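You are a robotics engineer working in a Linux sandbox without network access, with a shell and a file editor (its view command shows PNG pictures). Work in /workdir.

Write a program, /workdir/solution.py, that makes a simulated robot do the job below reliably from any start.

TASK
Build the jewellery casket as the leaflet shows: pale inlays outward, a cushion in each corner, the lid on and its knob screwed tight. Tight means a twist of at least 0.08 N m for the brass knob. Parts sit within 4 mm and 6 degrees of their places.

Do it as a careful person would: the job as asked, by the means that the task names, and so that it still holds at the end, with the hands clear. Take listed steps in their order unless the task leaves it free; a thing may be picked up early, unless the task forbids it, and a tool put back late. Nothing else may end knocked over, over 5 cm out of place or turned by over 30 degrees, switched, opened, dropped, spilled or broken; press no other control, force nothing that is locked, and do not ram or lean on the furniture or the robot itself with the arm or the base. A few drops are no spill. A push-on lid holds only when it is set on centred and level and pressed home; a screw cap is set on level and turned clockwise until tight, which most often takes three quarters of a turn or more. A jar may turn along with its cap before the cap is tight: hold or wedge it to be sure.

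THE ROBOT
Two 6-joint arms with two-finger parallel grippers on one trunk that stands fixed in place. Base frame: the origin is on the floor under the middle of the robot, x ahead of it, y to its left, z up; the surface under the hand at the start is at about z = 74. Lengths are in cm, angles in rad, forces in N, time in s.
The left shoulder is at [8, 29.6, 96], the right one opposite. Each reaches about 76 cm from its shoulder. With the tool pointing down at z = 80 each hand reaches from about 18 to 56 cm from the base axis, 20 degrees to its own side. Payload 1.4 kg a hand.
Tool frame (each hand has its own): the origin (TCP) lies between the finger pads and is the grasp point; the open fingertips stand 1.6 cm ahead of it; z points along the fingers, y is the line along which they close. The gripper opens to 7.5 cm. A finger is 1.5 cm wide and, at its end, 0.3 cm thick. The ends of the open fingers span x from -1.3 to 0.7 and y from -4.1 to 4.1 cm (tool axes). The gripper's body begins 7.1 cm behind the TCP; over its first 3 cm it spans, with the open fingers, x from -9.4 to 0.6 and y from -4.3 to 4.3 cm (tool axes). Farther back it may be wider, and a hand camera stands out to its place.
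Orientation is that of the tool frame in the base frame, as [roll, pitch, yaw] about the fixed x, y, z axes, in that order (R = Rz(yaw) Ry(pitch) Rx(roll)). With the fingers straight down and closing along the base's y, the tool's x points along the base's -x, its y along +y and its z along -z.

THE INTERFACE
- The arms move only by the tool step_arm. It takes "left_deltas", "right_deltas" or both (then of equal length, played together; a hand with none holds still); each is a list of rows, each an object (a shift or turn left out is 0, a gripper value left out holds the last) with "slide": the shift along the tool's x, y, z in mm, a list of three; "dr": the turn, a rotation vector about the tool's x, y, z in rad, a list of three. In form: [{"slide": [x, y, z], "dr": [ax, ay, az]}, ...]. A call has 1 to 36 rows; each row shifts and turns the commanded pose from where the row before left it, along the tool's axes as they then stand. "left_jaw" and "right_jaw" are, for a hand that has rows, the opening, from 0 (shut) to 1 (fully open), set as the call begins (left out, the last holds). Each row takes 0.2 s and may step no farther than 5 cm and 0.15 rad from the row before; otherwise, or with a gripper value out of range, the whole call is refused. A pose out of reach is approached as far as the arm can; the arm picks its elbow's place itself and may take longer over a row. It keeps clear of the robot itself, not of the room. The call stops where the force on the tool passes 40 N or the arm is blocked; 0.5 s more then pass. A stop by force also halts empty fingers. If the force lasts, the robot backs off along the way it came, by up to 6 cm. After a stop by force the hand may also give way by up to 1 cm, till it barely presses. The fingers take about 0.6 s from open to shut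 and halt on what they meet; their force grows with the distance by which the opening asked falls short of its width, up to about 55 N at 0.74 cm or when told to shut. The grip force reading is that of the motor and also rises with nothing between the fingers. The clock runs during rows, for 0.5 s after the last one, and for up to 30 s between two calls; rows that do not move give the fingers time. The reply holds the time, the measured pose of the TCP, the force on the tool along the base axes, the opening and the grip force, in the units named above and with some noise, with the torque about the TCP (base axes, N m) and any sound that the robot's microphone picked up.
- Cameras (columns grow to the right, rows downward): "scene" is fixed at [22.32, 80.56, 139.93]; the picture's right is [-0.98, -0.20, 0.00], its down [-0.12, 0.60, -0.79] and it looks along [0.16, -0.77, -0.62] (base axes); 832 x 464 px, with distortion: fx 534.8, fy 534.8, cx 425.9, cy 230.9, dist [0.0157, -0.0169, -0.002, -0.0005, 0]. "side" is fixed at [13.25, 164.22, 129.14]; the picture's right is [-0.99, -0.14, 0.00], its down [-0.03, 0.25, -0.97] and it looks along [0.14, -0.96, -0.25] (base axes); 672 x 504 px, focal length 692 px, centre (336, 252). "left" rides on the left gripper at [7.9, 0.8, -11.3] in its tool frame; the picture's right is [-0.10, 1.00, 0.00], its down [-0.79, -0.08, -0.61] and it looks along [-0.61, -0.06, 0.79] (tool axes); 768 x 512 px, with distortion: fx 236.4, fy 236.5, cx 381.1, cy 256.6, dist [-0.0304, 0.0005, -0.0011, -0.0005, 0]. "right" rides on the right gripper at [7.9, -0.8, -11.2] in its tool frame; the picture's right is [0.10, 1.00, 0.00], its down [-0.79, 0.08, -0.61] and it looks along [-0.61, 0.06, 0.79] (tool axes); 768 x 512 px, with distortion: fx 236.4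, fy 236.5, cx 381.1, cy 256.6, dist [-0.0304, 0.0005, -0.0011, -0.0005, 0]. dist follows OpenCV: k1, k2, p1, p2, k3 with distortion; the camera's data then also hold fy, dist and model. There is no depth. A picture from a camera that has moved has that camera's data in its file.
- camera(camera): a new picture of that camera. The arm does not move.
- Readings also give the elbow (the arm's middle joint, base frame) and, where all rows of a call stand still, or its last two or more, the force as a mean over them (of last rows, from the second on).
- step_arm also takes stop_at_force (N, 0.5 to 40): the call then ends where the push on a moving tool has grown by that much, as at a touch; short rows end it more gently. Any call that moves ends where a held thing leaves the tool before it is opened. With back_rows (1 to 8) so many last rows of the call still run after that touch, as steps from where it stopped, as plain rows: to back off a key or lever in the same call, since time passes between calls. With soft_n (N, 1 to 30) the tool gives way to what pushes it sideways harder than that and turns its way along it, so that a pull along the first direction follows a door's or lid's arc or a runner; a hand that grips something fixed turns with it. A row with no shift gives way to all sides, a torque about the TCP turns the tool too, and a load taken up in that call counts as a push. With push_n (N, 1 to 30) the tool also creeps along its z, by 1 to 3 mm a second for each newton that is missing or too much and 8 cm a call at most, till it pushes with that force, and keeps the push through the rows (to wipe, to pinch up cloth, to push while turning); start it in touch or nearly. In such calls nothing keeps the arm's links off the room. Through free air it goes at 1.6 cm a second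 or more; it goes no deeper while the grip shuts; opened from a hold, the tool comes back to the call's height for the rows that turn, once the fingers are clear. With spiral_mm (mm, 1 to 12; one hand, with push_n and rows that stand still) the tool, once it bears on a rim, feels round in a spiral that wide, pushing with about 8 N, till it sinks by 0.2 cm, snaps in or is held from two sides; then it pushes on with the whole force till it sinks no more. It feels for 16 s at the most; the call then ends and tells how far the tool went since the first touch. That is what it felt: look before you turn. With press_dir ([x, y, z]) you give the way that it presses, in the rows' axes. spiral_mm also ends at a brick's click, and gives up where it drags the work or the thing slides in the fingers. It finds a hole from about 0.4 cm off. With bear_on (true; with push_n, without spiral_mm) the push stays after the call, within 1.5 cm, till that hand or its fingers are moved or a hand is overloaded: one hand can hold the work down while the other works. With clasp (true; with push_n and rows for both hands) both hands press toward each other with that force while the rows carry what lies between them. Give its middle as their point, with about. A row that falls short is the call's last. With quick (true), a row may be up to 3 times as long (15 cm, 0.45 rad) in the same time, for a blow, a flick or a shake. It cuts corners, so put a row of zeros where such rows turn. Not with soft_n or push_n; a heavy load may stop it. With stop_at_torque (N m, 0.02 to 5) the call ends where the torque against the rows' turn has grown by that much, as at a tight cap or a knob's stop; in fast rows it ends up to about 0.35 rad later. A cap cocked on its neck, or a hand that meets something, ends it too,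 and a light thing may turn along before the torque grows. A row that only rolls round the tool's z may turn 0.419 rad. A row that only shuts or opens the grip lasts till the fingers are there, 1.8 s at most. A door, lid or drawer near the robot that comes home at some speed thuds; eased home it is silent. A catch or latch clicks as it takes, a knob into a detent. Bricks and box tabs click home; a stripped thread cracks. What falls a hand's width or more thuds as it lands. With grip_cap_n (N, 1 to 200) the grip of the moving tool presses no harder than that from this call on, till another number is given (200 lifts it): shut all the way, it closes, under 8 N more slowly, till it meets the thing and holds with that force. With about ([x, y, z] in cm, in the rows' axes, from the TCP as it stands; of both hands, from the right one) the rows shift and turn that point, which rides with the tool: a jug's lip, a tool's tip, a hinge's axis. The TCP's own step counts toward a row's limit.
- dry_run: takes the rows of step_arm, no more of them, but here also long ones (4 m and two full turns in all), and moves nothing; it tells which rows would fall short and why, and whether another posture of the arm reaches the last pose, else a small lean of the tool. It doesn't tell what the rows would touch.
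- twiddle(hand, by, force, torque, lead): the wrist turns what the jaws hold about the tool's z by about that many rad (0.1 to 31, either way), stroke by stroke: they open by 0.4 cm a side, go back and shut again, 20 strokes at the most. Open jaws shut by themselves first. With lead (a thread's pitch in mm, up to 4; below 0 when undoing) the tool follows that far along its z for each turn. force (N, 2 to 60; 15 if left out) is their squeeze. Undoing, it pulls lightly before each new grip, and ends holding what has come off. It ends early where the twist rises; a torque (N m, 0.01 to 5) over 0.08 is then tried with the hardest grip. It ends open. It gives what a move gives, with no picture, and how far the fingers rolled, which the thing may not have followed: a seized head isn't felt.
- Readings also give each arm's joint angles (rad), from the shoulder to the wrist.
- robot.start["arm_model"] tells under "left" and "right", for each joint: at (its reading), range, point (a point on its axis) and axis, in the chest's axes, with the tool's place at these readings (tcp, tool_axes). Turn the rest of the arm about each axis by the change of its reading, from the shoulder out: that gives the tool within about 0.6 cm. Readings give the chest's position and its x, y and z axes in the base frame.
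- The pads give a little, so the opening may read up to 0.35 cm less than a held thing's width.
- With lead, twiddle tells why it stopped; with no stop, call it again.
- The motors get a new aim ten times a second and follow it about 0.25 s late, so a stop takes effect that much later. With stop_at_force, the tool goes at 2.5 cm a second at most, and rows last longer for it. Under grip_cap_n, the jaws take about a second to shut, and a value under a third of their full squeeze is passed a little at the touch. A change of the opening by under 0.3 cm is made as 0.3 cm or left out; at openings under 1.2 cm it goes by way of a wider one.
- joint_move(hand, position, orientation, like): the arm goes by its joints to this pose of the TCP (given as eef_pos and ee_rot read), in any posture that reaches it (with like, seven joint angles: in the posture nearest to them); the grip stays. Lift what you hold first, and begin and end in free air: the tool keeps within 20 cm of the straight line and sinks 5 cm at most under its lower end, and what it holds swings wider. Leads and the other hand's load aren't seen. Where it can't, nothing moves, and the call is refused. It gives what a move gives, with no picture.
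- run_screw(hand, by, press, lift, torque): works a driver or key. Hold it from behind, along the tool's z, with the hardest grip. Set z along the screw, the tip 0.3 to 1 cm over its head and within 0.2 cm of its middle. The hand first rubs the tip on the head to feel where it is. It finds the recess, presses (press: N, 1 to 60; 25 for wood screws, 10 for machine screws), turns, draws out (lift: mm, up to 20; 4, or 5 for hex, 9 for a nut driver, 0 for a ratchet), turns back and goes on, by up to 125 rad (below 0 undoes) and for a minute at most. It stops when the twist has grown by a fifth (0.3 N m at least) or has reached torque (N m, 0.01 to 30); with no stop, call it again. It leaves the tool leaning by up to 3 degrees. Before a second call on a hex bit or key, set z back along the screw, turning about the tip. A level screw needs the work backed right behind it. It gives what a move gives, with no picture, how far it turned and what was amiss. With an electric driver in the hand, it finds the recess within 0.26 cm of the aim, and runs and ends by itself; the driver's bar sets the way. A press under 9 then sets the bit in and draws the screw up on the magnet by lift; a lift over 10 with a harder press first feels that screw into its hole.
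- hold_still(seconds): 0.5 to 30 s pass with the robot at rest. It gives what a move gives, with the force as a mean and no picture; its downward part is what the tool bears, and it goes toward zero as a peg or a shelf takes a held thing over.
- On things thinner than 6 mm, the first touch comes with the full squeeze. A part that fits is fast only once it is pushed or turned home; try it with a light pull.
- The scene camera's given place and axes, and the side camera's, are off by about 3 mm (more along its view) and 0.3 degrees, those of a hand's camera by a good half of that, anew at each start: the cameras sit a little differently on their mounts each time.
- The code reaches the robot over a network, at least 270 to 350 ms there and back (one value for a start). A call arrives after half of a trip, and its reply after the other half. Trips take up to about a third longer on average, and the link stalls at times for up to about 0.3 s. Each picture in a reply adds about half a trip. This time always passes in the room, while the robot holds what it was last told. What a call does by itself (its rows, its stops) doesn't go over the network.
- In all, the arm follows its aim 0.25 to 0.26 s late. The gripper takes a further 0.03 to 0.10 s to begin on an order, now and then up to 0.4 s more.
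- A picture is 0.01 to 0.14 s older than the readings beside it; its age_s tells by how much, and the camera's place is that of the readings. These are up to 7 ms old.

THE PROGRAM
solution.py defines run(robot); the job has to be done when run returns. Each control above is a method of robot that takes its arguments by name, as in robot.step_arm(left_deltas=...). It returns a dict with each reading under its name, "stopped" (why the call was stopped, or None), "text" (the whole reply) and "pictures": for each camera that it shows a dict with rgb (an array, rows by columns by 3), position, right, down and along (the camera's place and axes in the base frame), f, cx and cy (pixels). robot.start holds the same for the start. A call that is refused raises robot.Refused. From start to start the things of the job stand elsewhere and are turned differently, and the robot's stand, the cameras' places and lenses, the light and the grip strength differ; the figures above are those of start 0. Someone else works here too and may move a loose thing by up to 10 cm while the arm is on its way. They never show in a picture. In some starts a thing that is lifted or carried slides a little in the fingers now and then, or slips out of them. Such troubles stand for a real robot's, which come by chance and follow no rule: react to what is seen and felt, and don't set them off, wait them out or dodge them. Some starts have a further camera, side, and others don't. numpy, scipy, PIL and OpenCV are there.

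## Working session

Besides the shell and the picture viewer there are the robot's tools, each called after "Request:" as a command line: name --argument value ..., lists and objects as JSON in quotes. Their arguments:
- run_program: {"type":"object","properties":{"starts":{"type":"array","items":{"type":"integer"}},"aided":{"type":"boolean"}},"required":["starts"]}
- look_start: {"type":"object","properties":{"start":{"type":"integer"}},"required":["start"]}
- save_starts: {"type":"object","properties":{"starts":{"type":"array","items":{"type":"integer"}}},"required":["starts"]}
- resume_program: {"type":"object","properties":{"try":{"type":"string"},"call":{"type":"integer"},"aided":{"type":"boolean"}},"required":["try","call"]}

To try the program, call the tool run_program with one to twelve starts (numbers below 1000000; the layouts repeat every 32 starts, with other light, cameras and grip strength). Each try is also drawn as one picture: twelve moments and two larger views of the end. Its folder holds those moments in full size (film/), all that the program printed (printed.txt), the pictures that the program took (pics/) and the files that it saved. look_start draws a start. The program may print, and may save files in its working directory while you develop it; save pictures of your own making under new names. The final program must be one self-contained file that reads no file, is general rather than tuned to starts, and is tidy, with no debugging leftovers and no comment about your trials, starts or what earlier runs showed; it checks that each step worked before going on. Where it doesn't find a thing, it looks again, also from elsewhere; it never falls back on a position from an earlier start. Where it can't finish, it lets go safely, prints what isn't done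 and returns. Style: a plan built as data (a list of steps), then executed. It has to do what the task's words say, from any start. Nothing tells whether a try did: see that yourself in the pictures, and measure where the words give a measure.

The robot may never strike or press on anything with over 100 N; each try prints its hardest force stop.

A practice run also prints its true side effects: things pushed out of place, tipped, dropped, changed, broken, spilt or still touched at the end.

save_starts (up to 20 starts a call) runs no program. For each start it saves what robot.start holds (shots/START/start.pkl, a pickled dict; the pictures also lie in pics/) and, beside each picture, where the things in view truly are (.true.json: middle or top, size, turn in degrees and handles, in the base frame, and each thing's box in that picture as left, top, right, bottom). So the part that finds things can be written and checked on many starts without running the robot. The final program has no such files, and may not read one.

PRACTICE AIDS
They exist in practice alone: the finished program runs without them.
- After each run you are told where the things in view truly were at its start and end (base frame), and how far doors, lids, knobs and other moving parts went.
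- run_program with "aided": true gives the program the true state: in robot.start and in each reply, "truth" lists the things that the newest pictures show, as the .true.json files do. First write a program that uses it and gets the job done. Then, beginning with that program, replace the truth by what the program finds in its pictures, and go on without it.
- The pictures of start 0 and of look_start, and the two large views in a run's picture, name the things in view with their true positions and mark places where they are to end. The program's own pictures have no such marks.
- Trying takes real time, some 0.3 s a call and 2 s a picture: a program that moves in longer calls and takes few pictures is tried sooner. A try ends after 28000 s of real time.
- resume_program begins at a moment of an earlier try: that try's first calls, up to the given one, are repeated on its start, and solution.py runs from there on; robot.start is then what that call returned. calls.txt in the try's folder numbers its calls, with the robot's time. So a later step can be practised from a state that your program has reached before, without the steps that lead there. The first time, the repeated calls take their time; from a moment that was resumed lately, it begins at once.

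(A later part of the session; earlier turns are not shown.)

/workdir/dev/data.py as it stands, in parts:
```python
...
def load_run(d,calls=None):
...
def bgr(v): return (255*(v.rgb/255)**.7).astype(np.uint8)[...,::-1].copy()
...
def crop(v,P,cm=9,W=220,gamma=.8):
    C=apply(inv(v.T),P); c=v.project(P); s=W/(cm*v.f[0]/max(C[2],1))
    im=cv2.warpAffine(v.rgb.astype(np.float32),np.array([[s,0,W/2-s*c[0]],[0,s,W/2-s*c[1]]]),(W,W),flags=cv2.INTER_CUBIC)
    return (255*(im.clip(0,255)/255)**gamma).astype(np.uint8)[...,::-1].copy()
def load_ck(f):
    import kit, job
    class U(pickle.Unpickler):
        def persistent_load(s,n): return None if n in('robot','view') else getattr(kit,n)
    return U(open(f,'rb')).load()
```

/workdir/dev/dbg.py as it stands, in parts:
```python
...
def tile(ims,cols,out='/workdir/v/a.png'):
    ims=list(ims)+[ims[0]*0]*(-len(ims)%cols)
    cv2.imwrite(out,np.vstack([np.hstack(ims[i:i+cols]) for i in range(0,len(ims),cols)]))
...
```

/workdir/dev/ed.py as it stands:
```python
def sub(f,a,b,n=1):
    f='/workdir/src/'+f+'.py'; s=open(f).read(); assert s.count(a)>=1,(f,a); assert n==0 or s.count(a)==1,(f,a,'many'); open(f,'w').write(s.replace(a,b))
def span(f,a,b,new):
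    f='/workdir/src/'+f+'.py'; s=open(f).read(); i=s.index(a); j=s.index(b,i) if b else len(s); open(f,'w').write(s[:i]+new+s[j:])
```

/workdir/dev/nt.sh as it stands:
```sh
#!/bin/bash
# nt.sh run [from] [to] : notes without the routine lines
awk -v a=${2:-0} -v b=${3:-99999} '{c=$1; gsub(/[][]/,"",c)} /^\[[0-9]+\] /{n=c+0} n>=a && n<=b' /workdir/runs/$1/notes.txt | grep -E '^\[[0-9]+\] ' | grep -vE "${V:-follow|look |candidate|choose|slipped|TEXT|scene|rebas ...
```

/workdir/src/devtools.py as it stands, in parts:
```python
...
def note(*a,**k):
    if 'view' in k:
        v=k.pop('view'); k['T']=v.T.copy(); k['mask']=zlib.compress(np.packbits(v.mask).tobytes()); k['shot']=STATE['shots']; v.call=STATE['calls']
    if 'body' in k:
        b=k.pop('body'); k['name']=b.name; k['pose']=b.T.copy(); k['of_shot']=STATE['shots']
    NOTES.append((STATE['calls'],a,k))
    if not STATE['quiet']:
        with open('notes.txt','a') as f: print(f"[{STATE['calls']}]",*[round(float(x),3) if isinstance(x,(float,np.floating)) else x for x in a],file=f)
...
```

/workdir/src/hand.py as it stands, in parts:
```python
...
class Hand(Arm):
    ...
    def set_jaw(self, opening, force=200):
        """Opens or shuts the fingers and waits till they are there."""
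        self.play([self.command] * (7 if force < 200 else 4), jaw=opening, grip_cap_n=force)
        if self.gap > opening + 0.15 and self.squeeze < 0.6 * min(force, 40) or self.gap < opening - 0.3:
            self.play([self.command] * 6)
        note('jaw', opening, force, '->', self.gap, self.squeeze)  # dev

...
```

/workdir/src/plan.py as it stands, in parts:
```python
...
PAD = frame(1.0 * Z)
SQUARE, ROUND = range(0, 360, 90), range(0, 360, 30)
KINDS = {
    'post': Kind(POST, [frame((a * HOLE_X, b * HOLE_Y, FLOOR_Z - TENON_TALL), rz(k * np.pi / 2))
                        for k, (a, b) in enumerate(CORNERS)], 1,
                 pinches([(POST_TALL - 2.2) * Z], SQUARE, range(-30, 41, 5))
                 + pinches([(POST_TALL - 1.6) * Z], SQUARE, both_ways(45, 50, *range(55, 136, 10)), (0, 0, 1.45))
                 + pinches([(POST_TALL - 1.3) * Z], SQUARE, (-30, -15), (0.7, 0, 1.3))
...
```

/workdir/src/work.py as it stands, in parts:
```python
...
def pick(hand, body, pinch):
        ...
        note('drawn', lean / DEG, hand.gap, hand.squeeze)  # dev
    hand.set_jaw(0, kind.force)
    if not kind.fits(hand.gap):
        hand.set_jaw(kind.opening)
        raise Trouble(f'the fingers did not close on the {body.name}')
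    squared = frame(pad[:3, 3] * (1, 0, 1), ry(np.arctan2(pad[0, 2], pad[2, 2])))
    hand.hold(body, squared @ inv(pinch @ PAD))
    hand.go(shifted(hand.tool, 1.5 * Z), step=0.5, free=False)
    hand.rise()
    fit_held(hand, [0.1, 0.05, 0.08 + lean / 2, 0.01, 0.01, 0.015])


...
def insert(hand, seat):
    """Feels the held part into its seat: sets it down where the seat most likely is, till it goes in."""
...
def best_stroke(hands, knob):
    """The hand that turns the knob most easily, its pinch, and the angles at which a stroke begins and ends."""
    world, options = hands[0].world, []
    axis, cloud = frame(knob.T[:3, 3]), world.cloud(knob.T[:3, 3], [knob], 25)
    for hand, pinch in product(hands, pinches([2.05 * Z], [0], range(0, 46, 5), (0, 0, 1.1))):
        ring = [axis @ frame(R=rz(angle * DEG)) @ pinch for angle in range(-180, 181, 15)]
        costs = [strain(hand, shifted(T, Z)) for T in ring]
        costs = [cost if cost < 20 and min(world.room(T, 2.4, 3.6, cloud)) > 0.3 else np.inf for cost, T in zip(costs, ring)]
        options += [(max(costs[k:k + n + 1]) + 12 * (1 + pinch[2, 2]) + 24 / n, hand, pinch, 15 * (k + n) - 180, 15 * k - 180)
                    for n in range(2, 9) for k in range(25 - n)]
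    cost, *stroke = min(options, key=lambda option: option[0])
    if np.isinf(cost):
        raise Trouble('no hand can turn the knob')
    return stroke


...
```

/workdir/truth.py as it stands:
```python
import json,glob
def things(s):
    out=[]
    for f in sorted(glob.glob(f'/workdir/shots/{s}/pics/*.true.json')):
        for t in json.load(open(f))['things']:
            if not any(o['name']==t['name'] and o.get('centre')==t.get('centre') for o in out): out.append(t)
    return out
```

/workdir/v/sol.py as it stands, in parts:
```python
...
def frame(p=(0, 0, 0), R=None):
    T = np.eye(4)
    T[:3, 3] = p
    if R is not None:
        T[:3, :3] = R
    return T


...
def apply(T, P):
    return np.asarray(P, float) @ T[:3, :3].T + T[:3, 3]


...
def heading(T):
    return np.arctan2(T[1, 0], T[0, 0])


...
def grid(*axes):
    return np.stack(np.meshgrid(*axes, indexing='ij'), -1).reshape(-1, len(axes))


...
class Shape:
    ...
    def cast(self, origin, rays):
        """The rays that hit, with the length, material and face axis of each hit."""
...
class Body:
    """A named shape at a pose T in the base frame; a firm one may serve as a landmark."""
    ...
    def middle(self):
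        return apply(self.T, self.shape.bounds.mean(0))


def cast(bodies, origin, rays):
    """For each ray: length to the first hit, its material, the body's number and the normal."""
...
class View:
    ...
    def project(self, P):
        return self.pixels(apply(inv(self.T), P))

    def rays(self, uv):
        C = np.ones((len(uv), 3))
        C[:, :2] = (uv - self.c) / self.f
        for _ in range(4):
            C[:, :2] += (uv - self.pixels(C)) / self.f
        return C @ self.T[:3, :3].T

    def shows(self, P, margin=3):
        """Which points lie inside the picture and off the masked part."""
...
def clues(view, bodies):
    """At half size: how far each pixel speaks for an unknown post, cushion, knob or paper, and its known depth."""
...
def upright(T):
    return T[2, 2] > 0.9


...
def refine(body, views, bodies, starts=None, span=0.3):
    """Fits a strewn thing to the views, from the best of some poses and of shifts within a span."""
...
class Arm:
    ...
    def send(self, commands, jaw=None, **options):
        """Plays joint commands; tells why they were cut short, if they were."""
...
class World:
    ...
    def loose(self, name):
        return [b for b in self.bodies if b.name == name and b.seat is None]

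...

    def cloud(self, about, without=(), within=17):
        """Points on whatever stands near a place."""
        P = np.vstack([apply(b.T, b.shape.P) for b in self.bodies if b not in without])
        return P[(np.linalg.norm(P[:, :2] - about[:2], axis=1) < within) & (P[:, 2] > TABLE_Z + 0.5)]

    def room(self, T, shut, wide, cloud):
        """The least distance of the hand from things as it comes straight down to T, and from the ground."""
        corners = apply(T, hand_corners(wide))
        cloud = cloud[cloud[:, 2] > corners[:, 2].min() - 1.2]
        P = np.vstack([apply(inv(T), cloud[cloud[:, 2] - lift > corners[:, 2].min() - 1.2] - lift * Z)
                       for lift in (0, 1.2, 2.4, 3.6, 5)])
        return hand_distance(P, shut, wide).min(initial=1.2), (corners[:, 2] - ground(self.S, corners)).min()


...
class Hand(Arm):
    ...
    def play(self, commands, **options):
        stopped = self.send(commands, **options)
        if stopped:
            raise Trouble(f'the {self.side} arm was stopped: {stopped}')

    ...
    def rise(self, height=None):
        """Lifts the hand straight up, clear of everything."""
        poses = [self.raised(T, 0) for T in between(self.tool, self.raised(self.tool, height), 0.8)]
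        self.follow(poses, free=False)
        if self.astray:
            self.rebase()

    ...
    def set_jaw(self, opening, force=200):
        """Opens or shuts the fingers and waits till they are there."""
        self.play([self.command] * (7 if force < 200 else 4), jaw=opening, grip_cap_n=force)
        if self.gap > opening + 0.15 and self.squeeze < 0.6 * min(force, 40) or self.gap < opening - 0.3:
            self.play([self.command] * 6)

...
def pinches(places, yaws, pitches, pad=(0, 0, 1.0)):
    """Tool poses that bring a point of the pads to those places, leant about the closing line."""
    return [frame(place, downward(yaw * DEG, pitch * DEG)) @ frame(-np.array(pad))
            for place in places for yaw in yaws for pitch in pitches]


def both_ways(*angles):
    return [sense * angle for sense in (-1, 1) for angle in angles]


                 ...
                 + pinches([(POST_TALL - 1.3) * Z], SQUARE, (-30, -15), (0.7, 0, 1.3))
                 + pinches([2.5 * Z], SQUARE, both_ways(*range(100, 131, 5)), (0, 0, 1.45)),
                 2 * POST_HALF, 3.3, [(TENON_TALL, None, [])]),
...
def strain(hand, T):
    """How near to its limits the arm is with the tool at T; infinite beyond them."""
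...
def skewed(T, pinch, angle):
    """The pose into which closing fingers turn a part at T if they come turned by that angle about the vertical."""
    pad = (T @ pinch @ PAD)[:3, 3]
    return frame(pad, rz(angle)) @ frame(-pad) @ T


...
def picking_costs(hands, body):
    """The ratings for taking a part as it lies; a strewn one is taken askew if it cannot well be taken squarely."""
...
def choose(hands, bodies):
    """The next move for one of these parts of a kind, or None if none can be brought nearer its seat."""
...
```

```bash
cd /workdir/dev; cat > e4.py <<'EOF'
from ed import *
sub('room','within=17','within=25')
span('room','        cloud = cloud[cloud[:, 2] > corners','        return hand_distance','''        lo, hi = corners.min(0) - 1.2, corners.max(0) + 1.2
        cloud = cloud[(cloud > lo).all(1) & (cloud[:, :2] < hi[:2]).all(1)]
        P = np.vstack([apply(inv(T), cloud[cloud[:, 2] - lift > lo[2]] - lift * Z) for lift in (0, 1.2, 2.4, 3.6, 5)])
''')
sub('work','[knob], 25)','[knob])')
span('hand',"        self.play([self.command] * (7 if force","        note('jaw'","""        stopped = self.send([self.command] * (7 if force < 200 else 4), jaw=opening, grip_cap_n=force)
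        if stopped or self.gap > opening + 0.15 and self.squeeze < 0.6 * min(force, 40) or self.gap < opening - 0.3:
            self.play([self.command] * 6, jaw=opening)
""")
sub('job','''            hand.rise()
            if hand.held:''','''            if not hand.held and hand.squeeze > 3:
                hand.set_jaw(hand.gap + 1.2)
            hand.rise()
            if hand.held:''')
EOF
python e4.py; grep -E "candidate post" ../runs/031_start2043/notes.txt | sed -n 1,22p | cut -c1-150; cat > fp.py <<'EOF'
"""fp.py run call [x y cm]: the views of the survey that ended at that call, cropped round a bench point"""
from data import *
d,call=sys.argv[1],int(sys.argv[2]); L=load_run(d,lambda c:call-29<=c<=call)
ck=[f for f in sorted(glob.glob(f'/workdir/runs/{d}/ck*.pkl')) if int(f[-8:-4])>=call-30][0]; W=load_ck(ck)['world']
P=apply(W.S,(float(sys.argv[3]),float(sys.argv[4]),76)); ims=[crop(v,P,float(sys.argv[5]),300,.7) for v in L['views'] if v.shows(P[None])[0]]
tile(ims+[ims[0]*0]*(-len(ims)%4),4)
EOF
python fp.py 031_start2043 31 3 -39 18
```

```text
[32] candidate post 0.918 0.48 1.034 [ 8.4  13.49 78.2 ] 1.0 False
[32] candidate post 0.751 0.446 0.717 [11.32  5.01 78.21] 1.0 False
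[32] candidate post 0.479 0.403 3.846 [-21.18  -1.99  77.13] 1.0 False
[32] candidate post 0.454 0.446 0.0 [  2.61 -38.7   74.87] -0.009 False
[176] candidate post 0.272 -0.02 0.0 [  0.61 -38.05  74.84] 0.019 False
[176] candidate post 0.214 -0.064 0.071 [-22.85 -27.49  76.39] 0.43 True
[176] candidate post 0.211 0.053 0.014 [  3.95 -38.84  74.79] 0.027 False
[176] candidate post 0.147 0.249 0.0 [ 18.8  -12.25  76.14] -0.005 False
[206] candidate post 0.431 0.448 0.031 [  2.63 -38.71  74.9 ] -0.007 False
[236] candidate post 0.432 0.443 0.0 [  2.6 -38.7  74.9] -0.011 False
[266] candidate post 0.276 0.068 0.013 [  2.49 -37.88  75.56] -0.083 False
[266] candidate post 0.195 -0.113 0.0 [  5.37 -37.35  74.81] -0.003 True
[266] candidate post 0.19 -0.056 0.151 [-22.75 -27.19  76.6 ] 0.431 True
[266] candidate post 0.145 0.232 0.0 [ 18.68 -13.71  76.14] -0.003 False
[266] candidate post 0.105 -0.143 0.0 [  0.34 -37.13  74.59] -0.063 True
```

View /workdir/v/a.png

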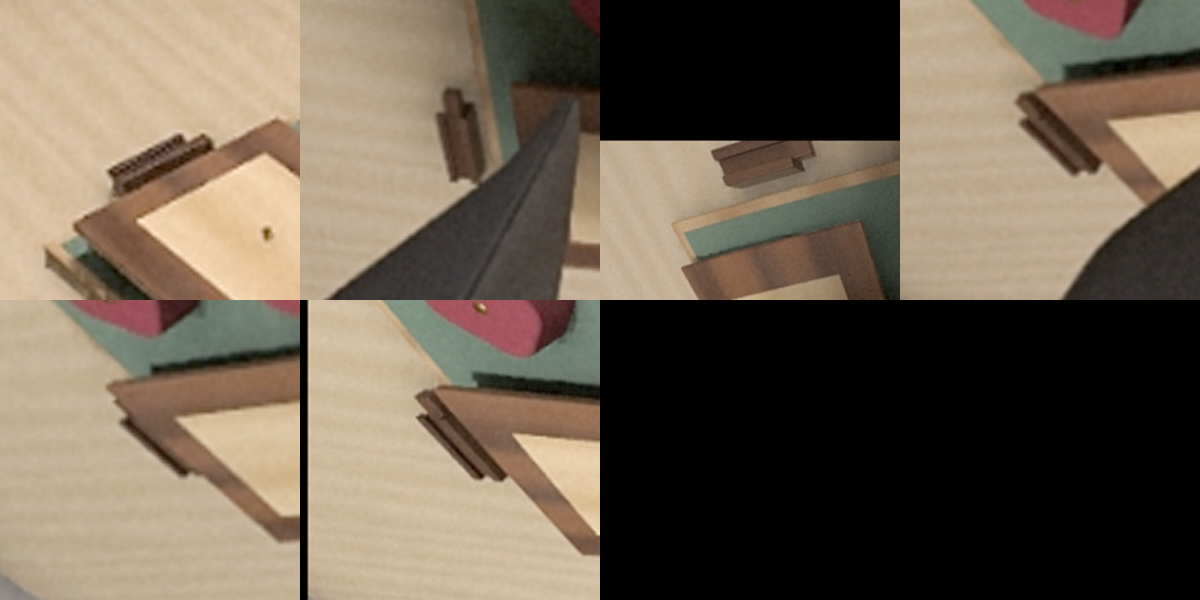

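```bash
cd /workdir/dev; cat > t1.py <<'EOF'
from data import *
from work import *
J=load_ck('/workdir/runs/031_start2043/ck0147.pkl'); W=J['world']; hands=J['hands']
post=W.loose('post')[0]; print(post.middle(),post.T[:3,2],post.T[:3,0],W.S[:3,3])
t=time.time(); c=picking_costs(hands,post); print(time.time()-t,c.min(),post.skew)
kind=KINDS['post']; others=W.cloud(post.T[:3,3],[post]); own=apply(post.T,post.shape.P); out=[]
for skew in (0,-12,12,-24,24):
  for j,pinch in enumerate(kind.pinches):
    tool=skewed(post.T,pinch,skew*DEG)@pinch; wide=kind.opening+2*abs(skew*DEG)
    if tool[2,2]>-.45: continue
    print(skew,j,(pinch@PAD)[2,3].round(1),'tool',(Rotation.from_matrix(tool[:3,:3]@DOWN).as_euler('xyz')/DEG).round(),[round(strain(h,tool),1) for h in hands],np.round(W.room(tool,kind.width,wide,others),2),np.round(W.room(tool,wide,wide,own)[0],2)) if abs(tool[2,1])<.3 and skew==0 else 0
EOF
python t1.py
```

```text
[ 47.28  -28.946  74.869] [ 1.    -0.008 -0.009] [-0.009 -0.001 -1.   ] [44.666  9.752  0.   ]
0.47833895683288574 inf 0.0
0 12 4.0 tool [-0. 61. -1.] [inf, inf] [-1.43 -4.03] 0.76
0 13 4.0 tool [-0. 56. -1.] [inf, inf] [-1.42 -3.15] 0.76
0 14 4.0 tool [-0. 51. -1.] [inf, inf] [-1.42 -2.34] 0.76
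0 30 4.0 tool [  0. -61. 179.] [inf, inf] [-0.54 -2.97] 0.76
0 71 5.0 tool [-0. 46. -0.] [inf, inf] [-1.39 -1.19] 0.76
0 72 4.9 tool [-0. 41. -0.] [inf, inf] [-0.97 -0.69] 0.76
0 73 4.9 tool [-0. 36. -0.] [inf, inf] [-0.42 -0.66] 0.76
0 74 4.8 tool [-0. 26. -0.] [inf, inf] [-0.38 -0.6 ] 0.76
0 75 4.8 tool [-0. 16. -0.] [inf, inf] [-0.37 -0.53] 0.76
0 76 4.7 tool [-0.  6. -0.] [inf, np.float64(0.3)] [-0.34 -0.44] 0.77
0 77 4.6 tool [-0. -4. -0.] [inf, np.float64(0.1)] [-0.31 -0.45] 0.77
0 78 4.5 tool [ -0. -14.  -0.] [inf, np.float64(0.0)] [-0.27 -0.57] 0.76
0 79 4.5 tool [ -0. -24.  -0.] [inf, np.float64(0.0)] [-0.23 -0.67] 0.76
0 80 4.4 tool [ -0. -34.  -0.] [inf, np.float64(0.0)] [-0.31 -0.77] 0.76
0 81 4.3 tool [ -0. -44.  -0.] [inf, np.float64(0.0)] [-0.41 -0.84] 0.76
0 104 5.0 tool [  0. -46. 180.] [inf, inf] [-0.38 -0.85] 0.76
0 105 4.9 tool [  0. -41. 180.] [inf, inf] [-0.38 -0.82] 0.76
0 106 4.9 tool [  0. -36. 180.] [inf, inf] [-0.38 -0.78] 0.76
0 107 4.8 tool [  0. -26. 180.] [inf, inf] [-0.38 -0.68] 0.76
0 108 4.8 tool [  0. -16. 180.] [inf, inf] [-0.37 -0.58] 0.76
0 109 4.7 tool [  0.  -6. 180.] [inf, inf] [-0.34 -0.46] 0.77
0 110 4.6 tool [  0.   4. 180.] [inf, inf] [-0.31 -0.44] 0.77
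0 111 4.5 tool [  0.  14. 180.] [inf, inf] [-0.27 -0.52] 0.76
0 112 4.5 tool [  0.  24. 180.] [inf, inf] [-0.37 -0.59] 0.76
0 113 4.4 tool [  0.  34. 180.] [inf, inf] [-0.48 -0.65] 0.76
0 114 4.3 tool [  0.  44. 180.] [inf, inf] [-1.3 -2.1] 0.76
0 152 4.9 tool [  0. -61. 179.] [inf, inf] [-0.23 -2.22] 0.76
0 163 2.4 tool [-0. -9. -0.] [inf, np.float64(0.1)] [-0.33 -0.49] 0.76
0 164 2.4 tool [ -0. -14.  -0.] [inf, np.float64(0.0)] [-0.35 -0.55] 0.76
0 165 2.3 tool [ -0. -19.  -0.] [inf, np.float64(0.0)] [-0.36 -0.6 ] 0.76
0 166 2.3 tool [ -0. -24.  -0.] [inf, np.float64(0.0)] [-0.37 -0.65] 0.76
0 167 2.3 tool [ -0. -29.  -0.] [inf, np.float64(0.0)] [-0.38 -0.7 ] 0.76
0 168 2.2 tool [ -0. -34.  -0.] [inf, np.float64(0.0)] [-0.38 -0.75] 0.76
0 169 2.2 tool [ -0. -39.  -0.] [inf, np.float64(0.0)] [-0.53 -0.79] 0.76
0 184 2.4 tool [  0.   9. 180.] [inf, inf] [-0.33 -0.46] 0.76
0 185 2.4 tool [  0.  14. 180.] [inf, inf] [-0.35 -0.5 ] 0.76
0 186 2.3 tool [  0.  19. 180.] [inf, inf] [-0.36 -0.54] 0.76
0 187 2.3 tool [  0.  24. 180.] [inf, inf] [-0.37 -0.57] 0.76
0 188 2.3 tool [  0.  29. 180.] [inf, inf] [-0.38 -0.6 ] 0.76
0 189 2.2 tool [  0.  34. 180.] [inf, inf] [-0.41 -0.63] 0.76
0 190 2.2 tool [  0.  39. 180.] [inf, inf] [-1.2  -1.19] 0.76
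```

```bash
cd /workdir/dev; python - <<'EOF'
from ed import *
sub('plan','''                 + pinches([2.5 * Z]''','''                 + pinches([3.6 * Z], SQUARE, both_ways(90), (0, 0, 2.0))
                 + pinches([2.5 * Z]''')
EOF
python - <<'EOF'
from data import *
from work import *
J=load_ck('/workdir/runs/031_start2043/ck0147.pkl'); W=J['world']; hands=J['hands']
for b in W.bodies: b.grooves=np.zeros(3)
m=choose(hands,W.loose('post')); print(m and (m.hand.side,m.grasp,m.target[:3,3],m.target[2,2]))
EOF
V="follow|look |choose|slipped|TEXT|scene|rebase|pose$|candidate cu|candidate kn|nudged|jaw|held|landed|pushed|sink|sunk|insert" W=150 ./nt.sh 031_start2025 0 520
```

```text
('right', np.int64(157), array([ 31.918, -13.78 ,  75.99 ]), np.float64(6.123233995736766e-17))
[32] candidate post 0.821 0.434 1.351 [-5.6 -19.3 78.19] 1.0 False
[32] candidate post 0.764 0.409 0.612 [10.42 6.2 78.2] 1.0 False
[32] candidate post 0.707 0.461 2.099 [-17.8 32.69 78.24] 1.0 False
[32] candidate post 0.247 0.154 0.0 [17.06 -13.4 76.18] -0.029 False
[32] candidate post 0.171 -0.06 0.0 [13.18 6.05 74.87] -0.005 True
[32] candidate post 0.165 -0.027 0.114 [16.98 -8.14 77.13] 1.0 False
[32] CHECKPOINT post
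[32] move right [62.51 -18.22 76.18] [34.46 -22.35 75.99] False -36.0 tool [-0. -35. 90.07]
[39] inspect post False -0.018 0.0 103 [0.01 75.88 1.4 174.89 -9.63 -30.15]
[39] TROUBLE the post is not where it was seen
[69] candidate post 0.4 0.166 0.0 [16.91 -11.73 76.37] -0.005 True
[69] candidate post 0.26 -0.358 0.173 [-24.72 -20.44 76.11] 0.488 False
[69] candidate post 0.199 -0.291 0.012 [-24.97 -14.91 76.32] 0.505 False
[69] candidate post 0.162 -0.236 0.062 [5.57 -37.37 77.13] 1.0 False
[69] candidate post 0.162 -0.071 0.0 [13.21 14.72 74.98] -0.023 True
[69] CHECKPOINT post
[69] move left [55.85 1.37 78.2] [51.02 3.17 75.45] True 0.0 tool [-0. -25. 0.07]
[74] inspect post True 0.309 0.514 66 [0.39 -0.07 -0.11 -0.04 -0.03 -1.22]
[76] inspect post True 0.265 0.465 65 [0.19 -0.31 -0.1 -0.06 -0.01 -1.02]
[111] left post 0.363 96 [-0.27 0.39 0.01 -0.01 -0.06 0.52] gain -0.637 [-0.92 0.39 0.81 -0.02 0.22 0.22]
[140] candidate post 0.257 0.063 0.0 [16.83 -13.54 76.36] 0.05 False
[140] candidate post 0.181 0.124 0.0 [14.91 15.28 74.62] -0.122 True
[140] CHECKPOINT post
[140] move right [62.28 -18.35 76.36] [34.46 -22.35 75.99] False -36.0 tool [-0. -35. 90.07]
[147] inspect post False 0.029 0.0 91 [-1.36 74.99 4.48 -176.69 -4.05 33.87]
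[147] TROUBLE the post is not where it was seen
[177] candidate post 0.3 0.219 0.0 [17.2 -12.94 76.09] 0.049 False
[177] candidate post 0.188 0.179 0.0 [16.85 -10.46 76.46] 0.054 True
[177] candidate post 0.111 0.075 0.0 [13.44 14.61 75.09] -0.049 False
[177] CHECKPOINT post
[177] move right [62.65 -17.76 76.09] [34.46 -22.35 75.99] False -36.0 tool [-0. -35. 90.07]
[184] inspect post True 0.035 0.0 46 [-7.04 81.46 5.18 -11.54 9.38 -175.27]
[184] TROUBLE the post lies otherwise than it seemed
[185] CHECKPOINT post
[185] move right [62.4 -15.83 76.25] [34.95 -18.35 75.1] False -36.0 tool [0. 50. 90.07]
[189] inspect post False -0.087 0.0 87 [0.42 4.71 0.51 16.81 -178.15 -9.58]
[189] TROUBLE the post is not where it was seen
[219] candidate post 0.373 0.152 0.0 [16.86 -11.66 76.41] 0.003 True
[219] candidate post 0.306 -0.268 0.125 [-24.6 -20.14 77.07] 0.648 False
[219] candidate post 0.252 -0.251 0.019 [-24.77 -16.16 76.53] 0.509 False
[219] candidate post 0.171 0.154 0.0 [16.91 -13.42 76.33] -0.019 False
[219] candidate post 0.121 0.077 0.472 [18.26 0.19 77.13] 1.0 False
[219] CHECKPOINT post
[219] move right [62.37 -18.23 76.33] [37.7 -19.88 75.99] False -36.0 tool [-0. -35. 120.07]
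[226] inspect post False -0.061 0.0 75 [0.82 67.4 -1.45 -177.58 4.5 6.7]
[226] TROUBLE the post is not where it was seen
[227] CHECKPOINT post
[227] move right [39.86 -24.14 78.19] [39.85 -12.85 75.45] True 0.0 tool [-0. -5. 90.07]
[232] inspect post True 0.368 0.586 59 [-0.13 -0.29 0.01 0.02 -0.01 -0.6]
[234] inspect post True 0.351 0.581 58 [-0.14 0.21 0.01 0.01 -0.02 0.18]
[296] left post 0.355 67 [0.03 -0.18 -0.01 0.03 0.08 0.15] gain -1.483 [0.21 -0.88 2.09 0.45 0.01 0.49]
[296] CHECKPOINT post
[296] move left [27.59 27.82 78.24] [39.82 3.15 75.45] True 0.0 tool [0. 0. -89.93]
[303] inspect post True 0.421 0.537 66 [-0.07 0.32 -0. 0.03 -0.01 1.42]
[305] inspect post True 0.423 0.536 68 [-0.15 0.09 0.01 0.02 -0.01 -0.18]
[349] left post 0.153 101 [0.23 0.07 0.01 -0.01 0.02 -0.07] gain -1.18 [0.92 2.35 5.53 -0.39 -0.56 -1.6]
[349] CHECKPOINT post
[378] candidate post 0.276 0.055 0.0 [16.85 -11.72 76.4] 0.024 True
[378] candidate post 0.198 0.007 0.117 [14.41 14.95 75.08] -0.033 False
[378] candidate post 0.103 0.049 0.917 [18.3 0.26 77.13] 1.0 False
[378] TROUBLE no post is found that a hand can bring to its place
[379] CHECKPOINT post
[379] move right [63.73 -4.55 77.13] [51.05 -12.83 75.45] True 0.0 tool [0. -45. 90.07]
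[386] inspect post True 0.054 0.0 14 [13.14 11.85 -0.07 -0.01 0. 2.69]
[386] TROUBLE the post lies otherwise than it seemed
[387] CHECKPOINT post
[387] move right [65.05 -3.37 77.13] [51.05 -12.83 75.45] True 0.0 tool [0. -50. 90.07]
[391] inspect post True 0.05 0.0 2 [7.5 9. -0.02 0. 0. 0.]
[393] inspect post True 0.092 0.059 26 [-12.83 10.31 0.05 0.04 0. 86.21]
[393] TROUBLE the post lies otherwise than it seemed
[394] CHECKPOINT post
[394] move right [64.51 -1.44 77.13] [51.05 -12.83 75.45] True 0.0 tool [0. -45. 0.07]
[398] inspect post True 0.065 0.168 26 [-3. 9. -0.05 0.01 0. 22.5]
[398] TROUBLE the post lies otherwise than it seemed
[399] CHECKPOINT post
[399] move right [64.21 -0.54 77.12] [37.46 -27.85 75.1] False -12.0 tool [0. -55. 0.07]
[403] inspect post True 0.113 0.025 26 [3.84 -5.09 0.01 -0.02 -0. -23.16]
[403] TROUBLE the post lies otherwise than it seemed
[404] CHECKPOINT post
[404] move right [64.6 -1.05 77.13] [51.05 -12.83 75.45] True 0.0 tool [-0. -50. 0.07]
[408] inspect post False 0.025 0.068 26 [-0.32 7.86 0. -0. 0.01 -3.25]
[408] TROUBLE the post is not where it was seen
[409] CHECKPOINT post
[438] candidate post 0.398 0.439 0.0 [14.63 14.66 74.89] -0.004 False
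[438] TROUBLE no post is found that a hand can bring to its place
[439] CHECKPOINT post
[439] move left [60.05 9.84 74.89] [34.95 -17.35 75.99] False 0.0 tool [-0. -25. -89.93]
[444] inspect post True 0.348 0.0 46 [0.3 0.06 -0.7 2.02 -1.52 0.02]
[447] inspect post True 0.249 0.0 57 [1.12 0.11 -0.47 0.08 -0.02 -0.02]
[471] left post 0.441 100 [1.65 0.09 -2.83 -0.03 0.73 0.06] gain 15.957 [1.76 3.56 1.88 0.71 0.25 0.39]
[471] CHECKPOINT post
[471] move right [35.12 -20.47 75.71] [34.95 -18.85 75.1] False 0.0 tool [0. -55. 90.07]
[478] inspect post True 0.386 0.0 54 [0.93 2.29 -0.96 1.13 -0.68 -0.06]
[481] inspect post True 0.286 0.0 48 [-0.02 1.34 0.2 0.67 -0.16 -1.17]
[508] left post 0.46 152 [-0.45 -1.71 -0.09 0.1 0.08 -0.57] gain -44.249 [-0.49 0.03 3.15 -0.62 -0.07 -1.28]
[508] CHECKPOINT post
[508] move right [34.91 -19.03 78.22] [51.05 -12.83 75.45] True 0.0 tool [-0. -5. 90.07]
[513] inspect post True 0.404 0.687 64 [-0.08 -0.36 0.01 0.09 -0.13 90.32]
[513] TROUBLE the post lies otherwise than it seemed
[514] CHECKPOINT post
[514] move right [34.9 -19.06 78.22] [51.05 -12.83 75.45] True 0.0 tool [-0. -5. 90.07]
[519] inspect post True 0.401 0.721 67 [-0.59 -0.07 -0.04 0.01 -0.06 1.31]
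```

```bash
cd /workdir/dev; cat > lf.py <<'EOF'
"""lf.py run call: survey views with the fitted leaflet's edges"""
from data import *
d,call=sys.argv[1],int(sys.argv[2]); L=load_run(d,lambda c:call-29<=c<=call)
ck=[f for f in sorted(glob.glob(f'/workdir/runs/{d}/ck*.pkl')) if int(f[-8:-4])>=call-30][0]; W=load_ck(ck)['world']
lf=[b for b in W.bodies if b.name=='leaflet'][0]; print(apply(inv(W.S),lf.T[:3,3]),heading(inv(W.S)@lf.T)/DEG)
ims=[]
for v in L['views']:
    im=bgr(v); P=apply(lf.T,lf.shape.P); P=P[v.shows(P)]
    for p in v.project(P): cv2.circle(im,tuple(np.round(p*16).astype(int)),14,(255,255,0),-1,cv2.LINE_AA,4)
    ims.append(cv2.resize(im,(480,320),interpolation=cv2.INTER_AREA))
tile(ims+[ims[0]*0]*(-len(ims)%3),3)
EOF
python lf.py 031_start2025 31
```

```text
[16.    0.72 74.  ] -1.031324031235488
```

View /workdir/v/a.png

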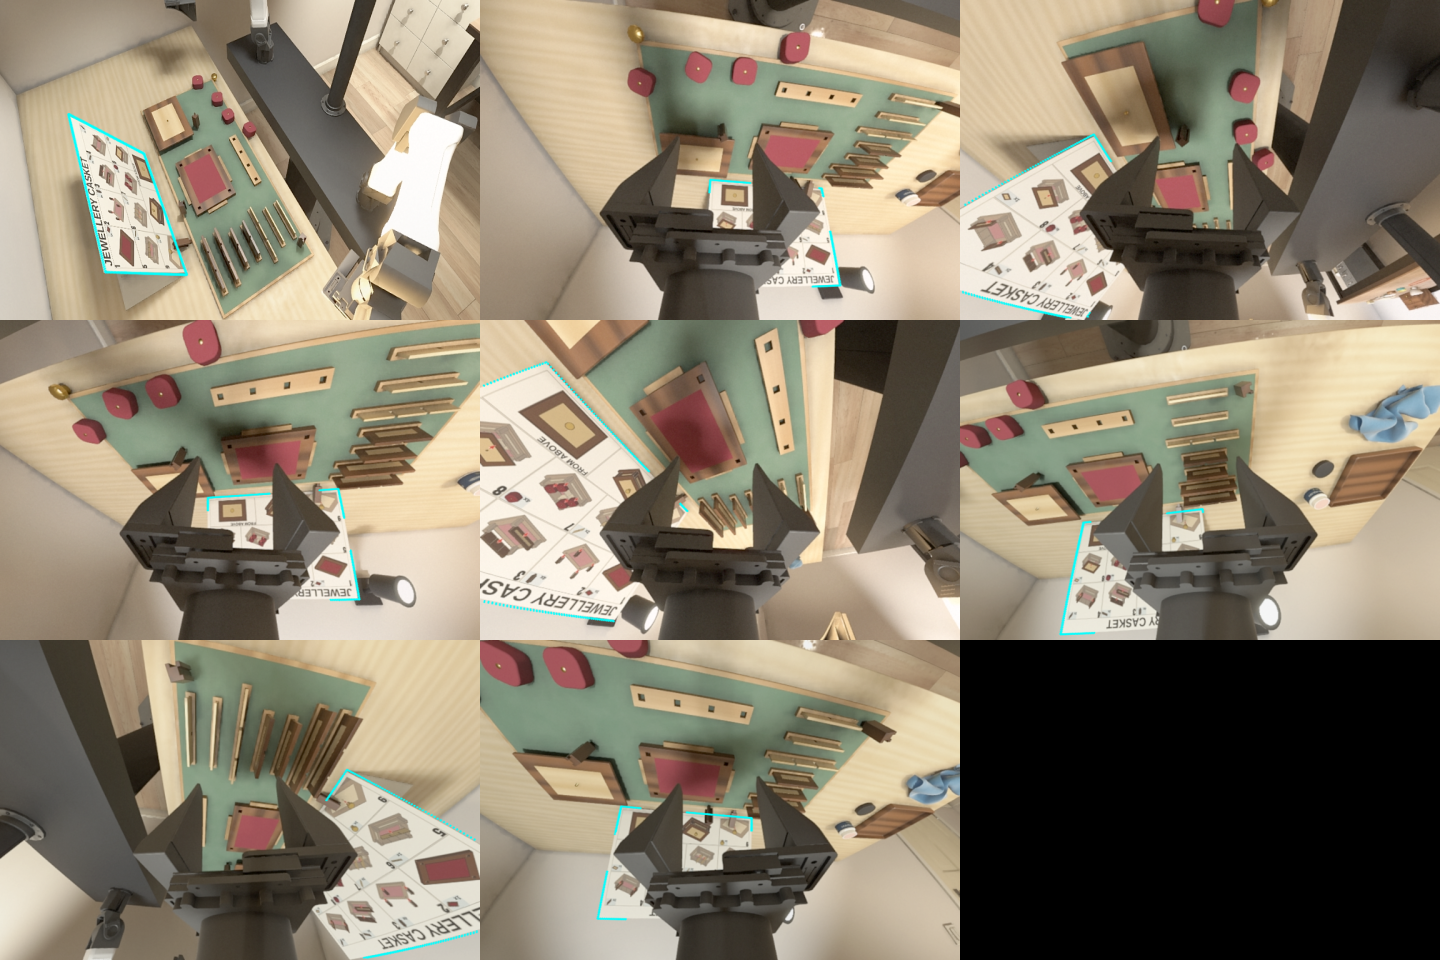

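```bash
cd /workdir/dev; cat > fp.py <<'EOF'
"""fp.py x y cm run:call ...: the views of the surveys that ended at these calls, cropped round a bench point"""
from data import *
ims=[]
for a in sys.argv[4:]:
    d,call=a.split(':'); call=int(call); L=load_run(d,lambda c:call-29<=c<=call)
    ck=[f for f in sorted(glob.glob(f'/workdir/runs/{d}/ck*.pkl')) if int(f[-8:-4])>=call-30][0]; W=load_ck(ck)['world']
    P=apply(W.S,(float(sys.argv[1]),float(sys.argv[2]),76)); row=[crop(v,P,float(sys.argv[3]),190,.8) for v in L['views'] if v.shows(P[None])[0]][:7]
    ims+=row+[row[0]*0]*(7-len(row))
tile(ims,7)
EOF
python fp.py 14 14 14 031_start2025:31 031_start2025:69 031_start2025:140 031_start2025:378 031_start2025:438; python -c "
import sys; sys.path.insert(0,'/workdir')
from truth import things
for L in 6,9,20,21: print(L,[t for t in things(L) if 'post' in t['name'] and t['centre'][2]<77])"
```

```text
6 [{'name': 'corner post', 'centre': [59.6, -8.9, 75.3], 'size': [1.8, 1.8, 6.2], 'yaw': 171.0, 'tilt': 84, 'foot_top_z': [74.1, 76.5], 'box': [147, 304, 170, 326]}]
9 [{'name': 'corner post', 'centre': [59.3, 9.4, 76.1], 'size': [1.8, 1.8, 6.2], 'yaw': -179.0, 'tilt': 56, 'foot_top_z': [73.5, 78.6], 'box': [373, 291, 385, 323]}]
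20 [{'name': 'corner post', 'centre': [70.9, 18.6, 74.9], 'size': [1.8, 1.8, 6.2], 'yaw': -21.0, 'tilt': 90, 'foot_top_z': [74.0, 75.8]}]
21 [{'name': 'corner post', 'centre': [64.9, 12.1, 74.9], 'size': [1.8, 1.8, 6.2], 'yaw': -104.0, 'tilt': 90, 'foot_top_z': [74.0, 75.8]}]
```

View /workdir/v/a.png

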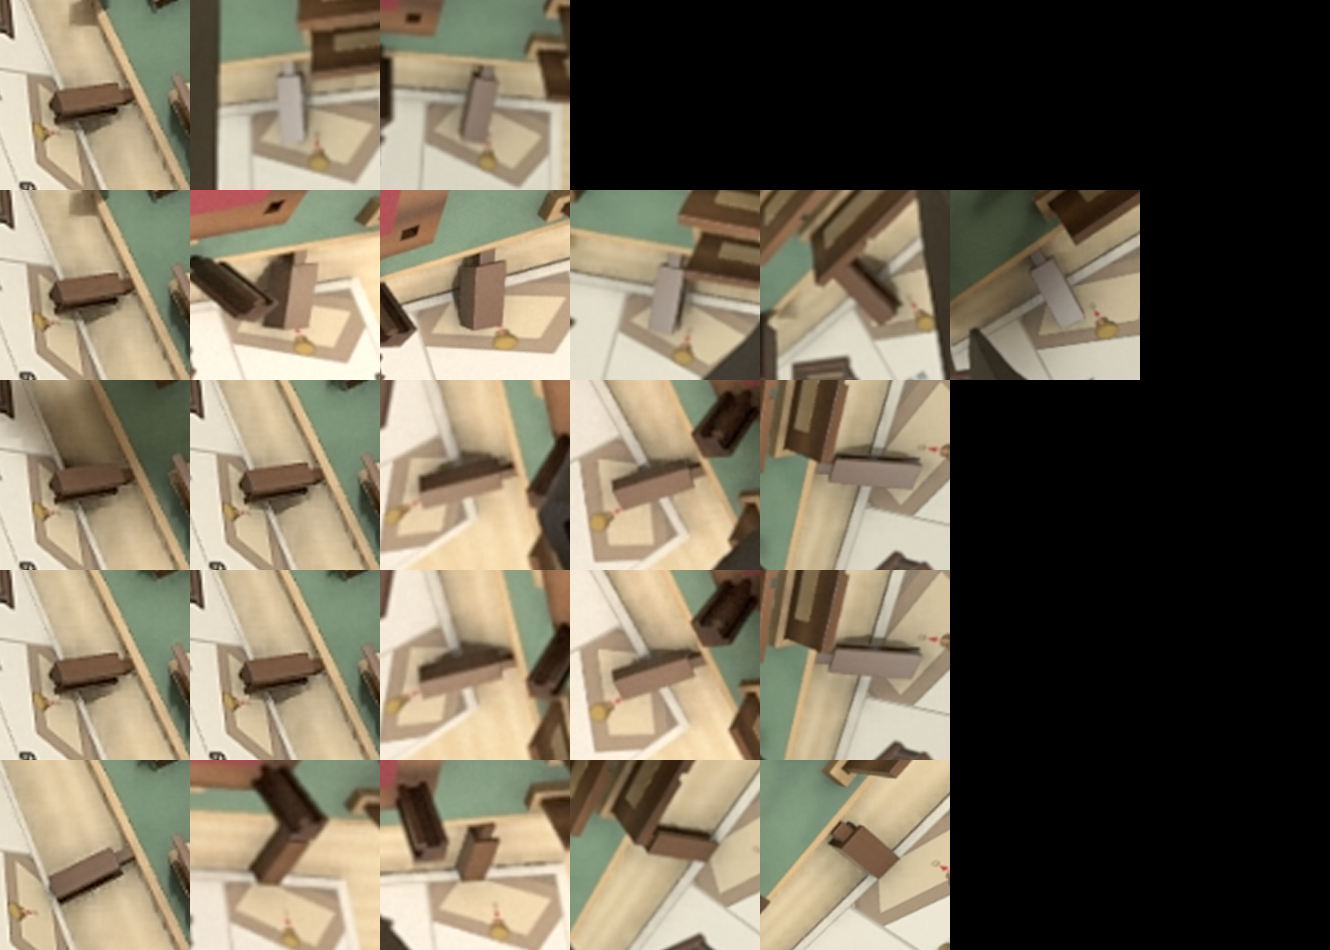

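```bash
cd /workdir/dev; cat > sv.py <<'EOF'
from data import *
from work import *
def survey(d,call):
    L=load_run(d,lambda c:call-28<=c<=call)
    ck=[f for f in sorted(glob.glob(f'/workdir/runs/{d}/ck*.pkl')) if int(f[-8:-4])>=call-1][0]; W=load_ck(ck)['world']
    for b in W.bodies: b.grooves=np.zeros(3)
    V=L['views']; k=max(i for i,v in enumerate(V) if v.what[0]=='scene')
    return W,V[k:]
def feats(view,bodies):
    h, w = view.h // 2, view.w // 2
    uv = grid(np.arange(h), np.arange(w))[:, ::-1] * 2 + 0.5
    free = ~view.mask[:2 * h:2, :2 * w:2]
    mat=np.full((h,w),UNKNOWN); who=np.full((h,w),-1)
    _, mat[free], who[free], normal = cast(bodies, view.T[:3, 3], view.rays(uv[free.ravel()]))
    level = np.log(cv2.resize(view.rgb[:2 * h, :2 * w], (w, h), interpolation=cv2.INTER_AREA) + 8.)
    level -= np.median(level[mat == FELT], 0)
    return np.dstack([level[..., 0] - level[..., 1], level[..., 1] - level[..., 2], level.mean(2)]),mat,who
if __name__=='__main__':
  for call in 31,69,140:
    W,V=survey('031_start2025',call); B=[b for b in W.bodies if b.name!='post' or upright(b.T)]
    post=Body('post',POST,frame(apply(W.S,(14.3,14.4,76.1)),ry(56*DEG))@frame(-3.125*Z)); refine(post,V,B+[post],None,.6); print(post.merit,apply(inv(W.S),post.middle()),post.T[:3,2])
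    for v in V:
        F,mat,who=feats(v,B+[post]); m=cv2.erode((who==len(B)).astype(np.uint8),np.ones((2,2)))>0
        if m.sum()>3: print(v.call,m.sum(),'post',np.median(F[m],0),np.percentile(F[m][:,2],90).round(2),'table',np.median(F[mat==TABLE],0),'paper',np.percentile(F[mat==PAPER],60,axis=0),'clue',clues(v,B)[m][:,0].mean().round(2))
EOF
python sv.py
```

```text
0.39421739182190285 [14.284 14.419 76.066] [ 0.827 -0.064  0.559]
6 75 post [ 0.493  0.092 -0.465] -0.32 table [0.288 0.019 0.355] paper [ 0.216 -0.117  0.693] clue 0.92
15 14 post [ 0.393 -0.015 -0.053] 0.03 table [0.283 0.024 0.433] paper [ 0.222 -0.112  0.658] clue 0.07
18 16 post [0.413 0.044 0.006] 0.05 table [0.294 0.024 0.502] paper [ 0.222 -0.123  0.725] clue 0.07
23 26 post [ 0.265 -0.146  0.346] 0.38 table [0.301 0.033 0.416] paper [ 0.22  -0.128  0.66 ] clue -0.85
26 59 post [ 0.359 -0.059 -0.219] 0.02 table [0.269 0.015 0.621] paper [ 0.177 -0.162  0.792] clue 0.07
29 55 post [ 0.349 -0.066  0.041] 0.08 table [0.299 0.039 0.422] paper [ 0.231 -0.102  0.656] clue -0.71
0.2081292086369181 [14.264 14.45  76.075] [ 0.826 -0.065  0.56 ]
43 75 post [ 0.498  0.085 -0.438] -0.32 table [0.297 0.009 0.361] paper [ 0.225 -0.126  0.695] clue 0.92
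46 158 post [0.398 0.023 0.008] 0.08 table [0.32  0.032 0.117] paper [ 0.225 -0.121  0.631] clue -0.03
52 253 post [ 0.433  0.022 -0.054] -0.01 table [0.304 0.038 0.362] paper [ 0.222 -0.116  0.763] clue 0.24
55 15 post [0.388 0.008 0.004] 0.07 table [0.292 0.019 0.424] paper [ 0.219 -0.127  0.648] clue -0.14
60 81 post [ 0.292 -0.119  0.173] 0.22 table [0.315 0.054 0.449] paper [ 0.22  -0.121  0.623] clue -0.63
63 71 post [ 0.457  0.044 -0.342] -0.3 table [0.29  0.048 0.507] paper [ 0.194 -0.127  0.662] clue 0.74
66 7 post [ 0.327 -0.063  0.095] 0.12 table [0.305 0.039 0.512] paper [ 0.221 -0.121  0.685] clue -0.64
69 150 post [ 0.294 -0.132  0.03 ] 0.27 table [0.318 0.043 0.454] paper [ 0.236 -0.116  0.637] clue -0.61
0.3773378593447932 [14.338 14.381 76.039] [ 0.833 -0.07   0.549]
114 76 post [ 0.509  0.106 -0.476] -0.34 table [0.297 0.019 0.359] paper [ 0.225 -0.116  0.69 ] clue 0.91
120 81 post [0.403 0.024 0.096] 0.32 table [0.288 0.021 0.676] paper [ 0.222 -0.12   0.897] clue -0.22
126 119 post [0.406 0.026 0.04 ] 0.07 table [0.269 0.021 0.648] paper [ 0.227 -0.103  0.777] clue -0.13
134 194 post [ 0.293 -0.126  0.173] 0.25 table [ 0.251 -0.002  0.548] paper [ 0.178 -0.151  0.784] clue -0.84
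140 61 post [ 0.305  0.008 -0.062] 0.19 table [0.284 0.011 0.477] paper [ 0.215 -0.117  0.718] clue -0.65
```

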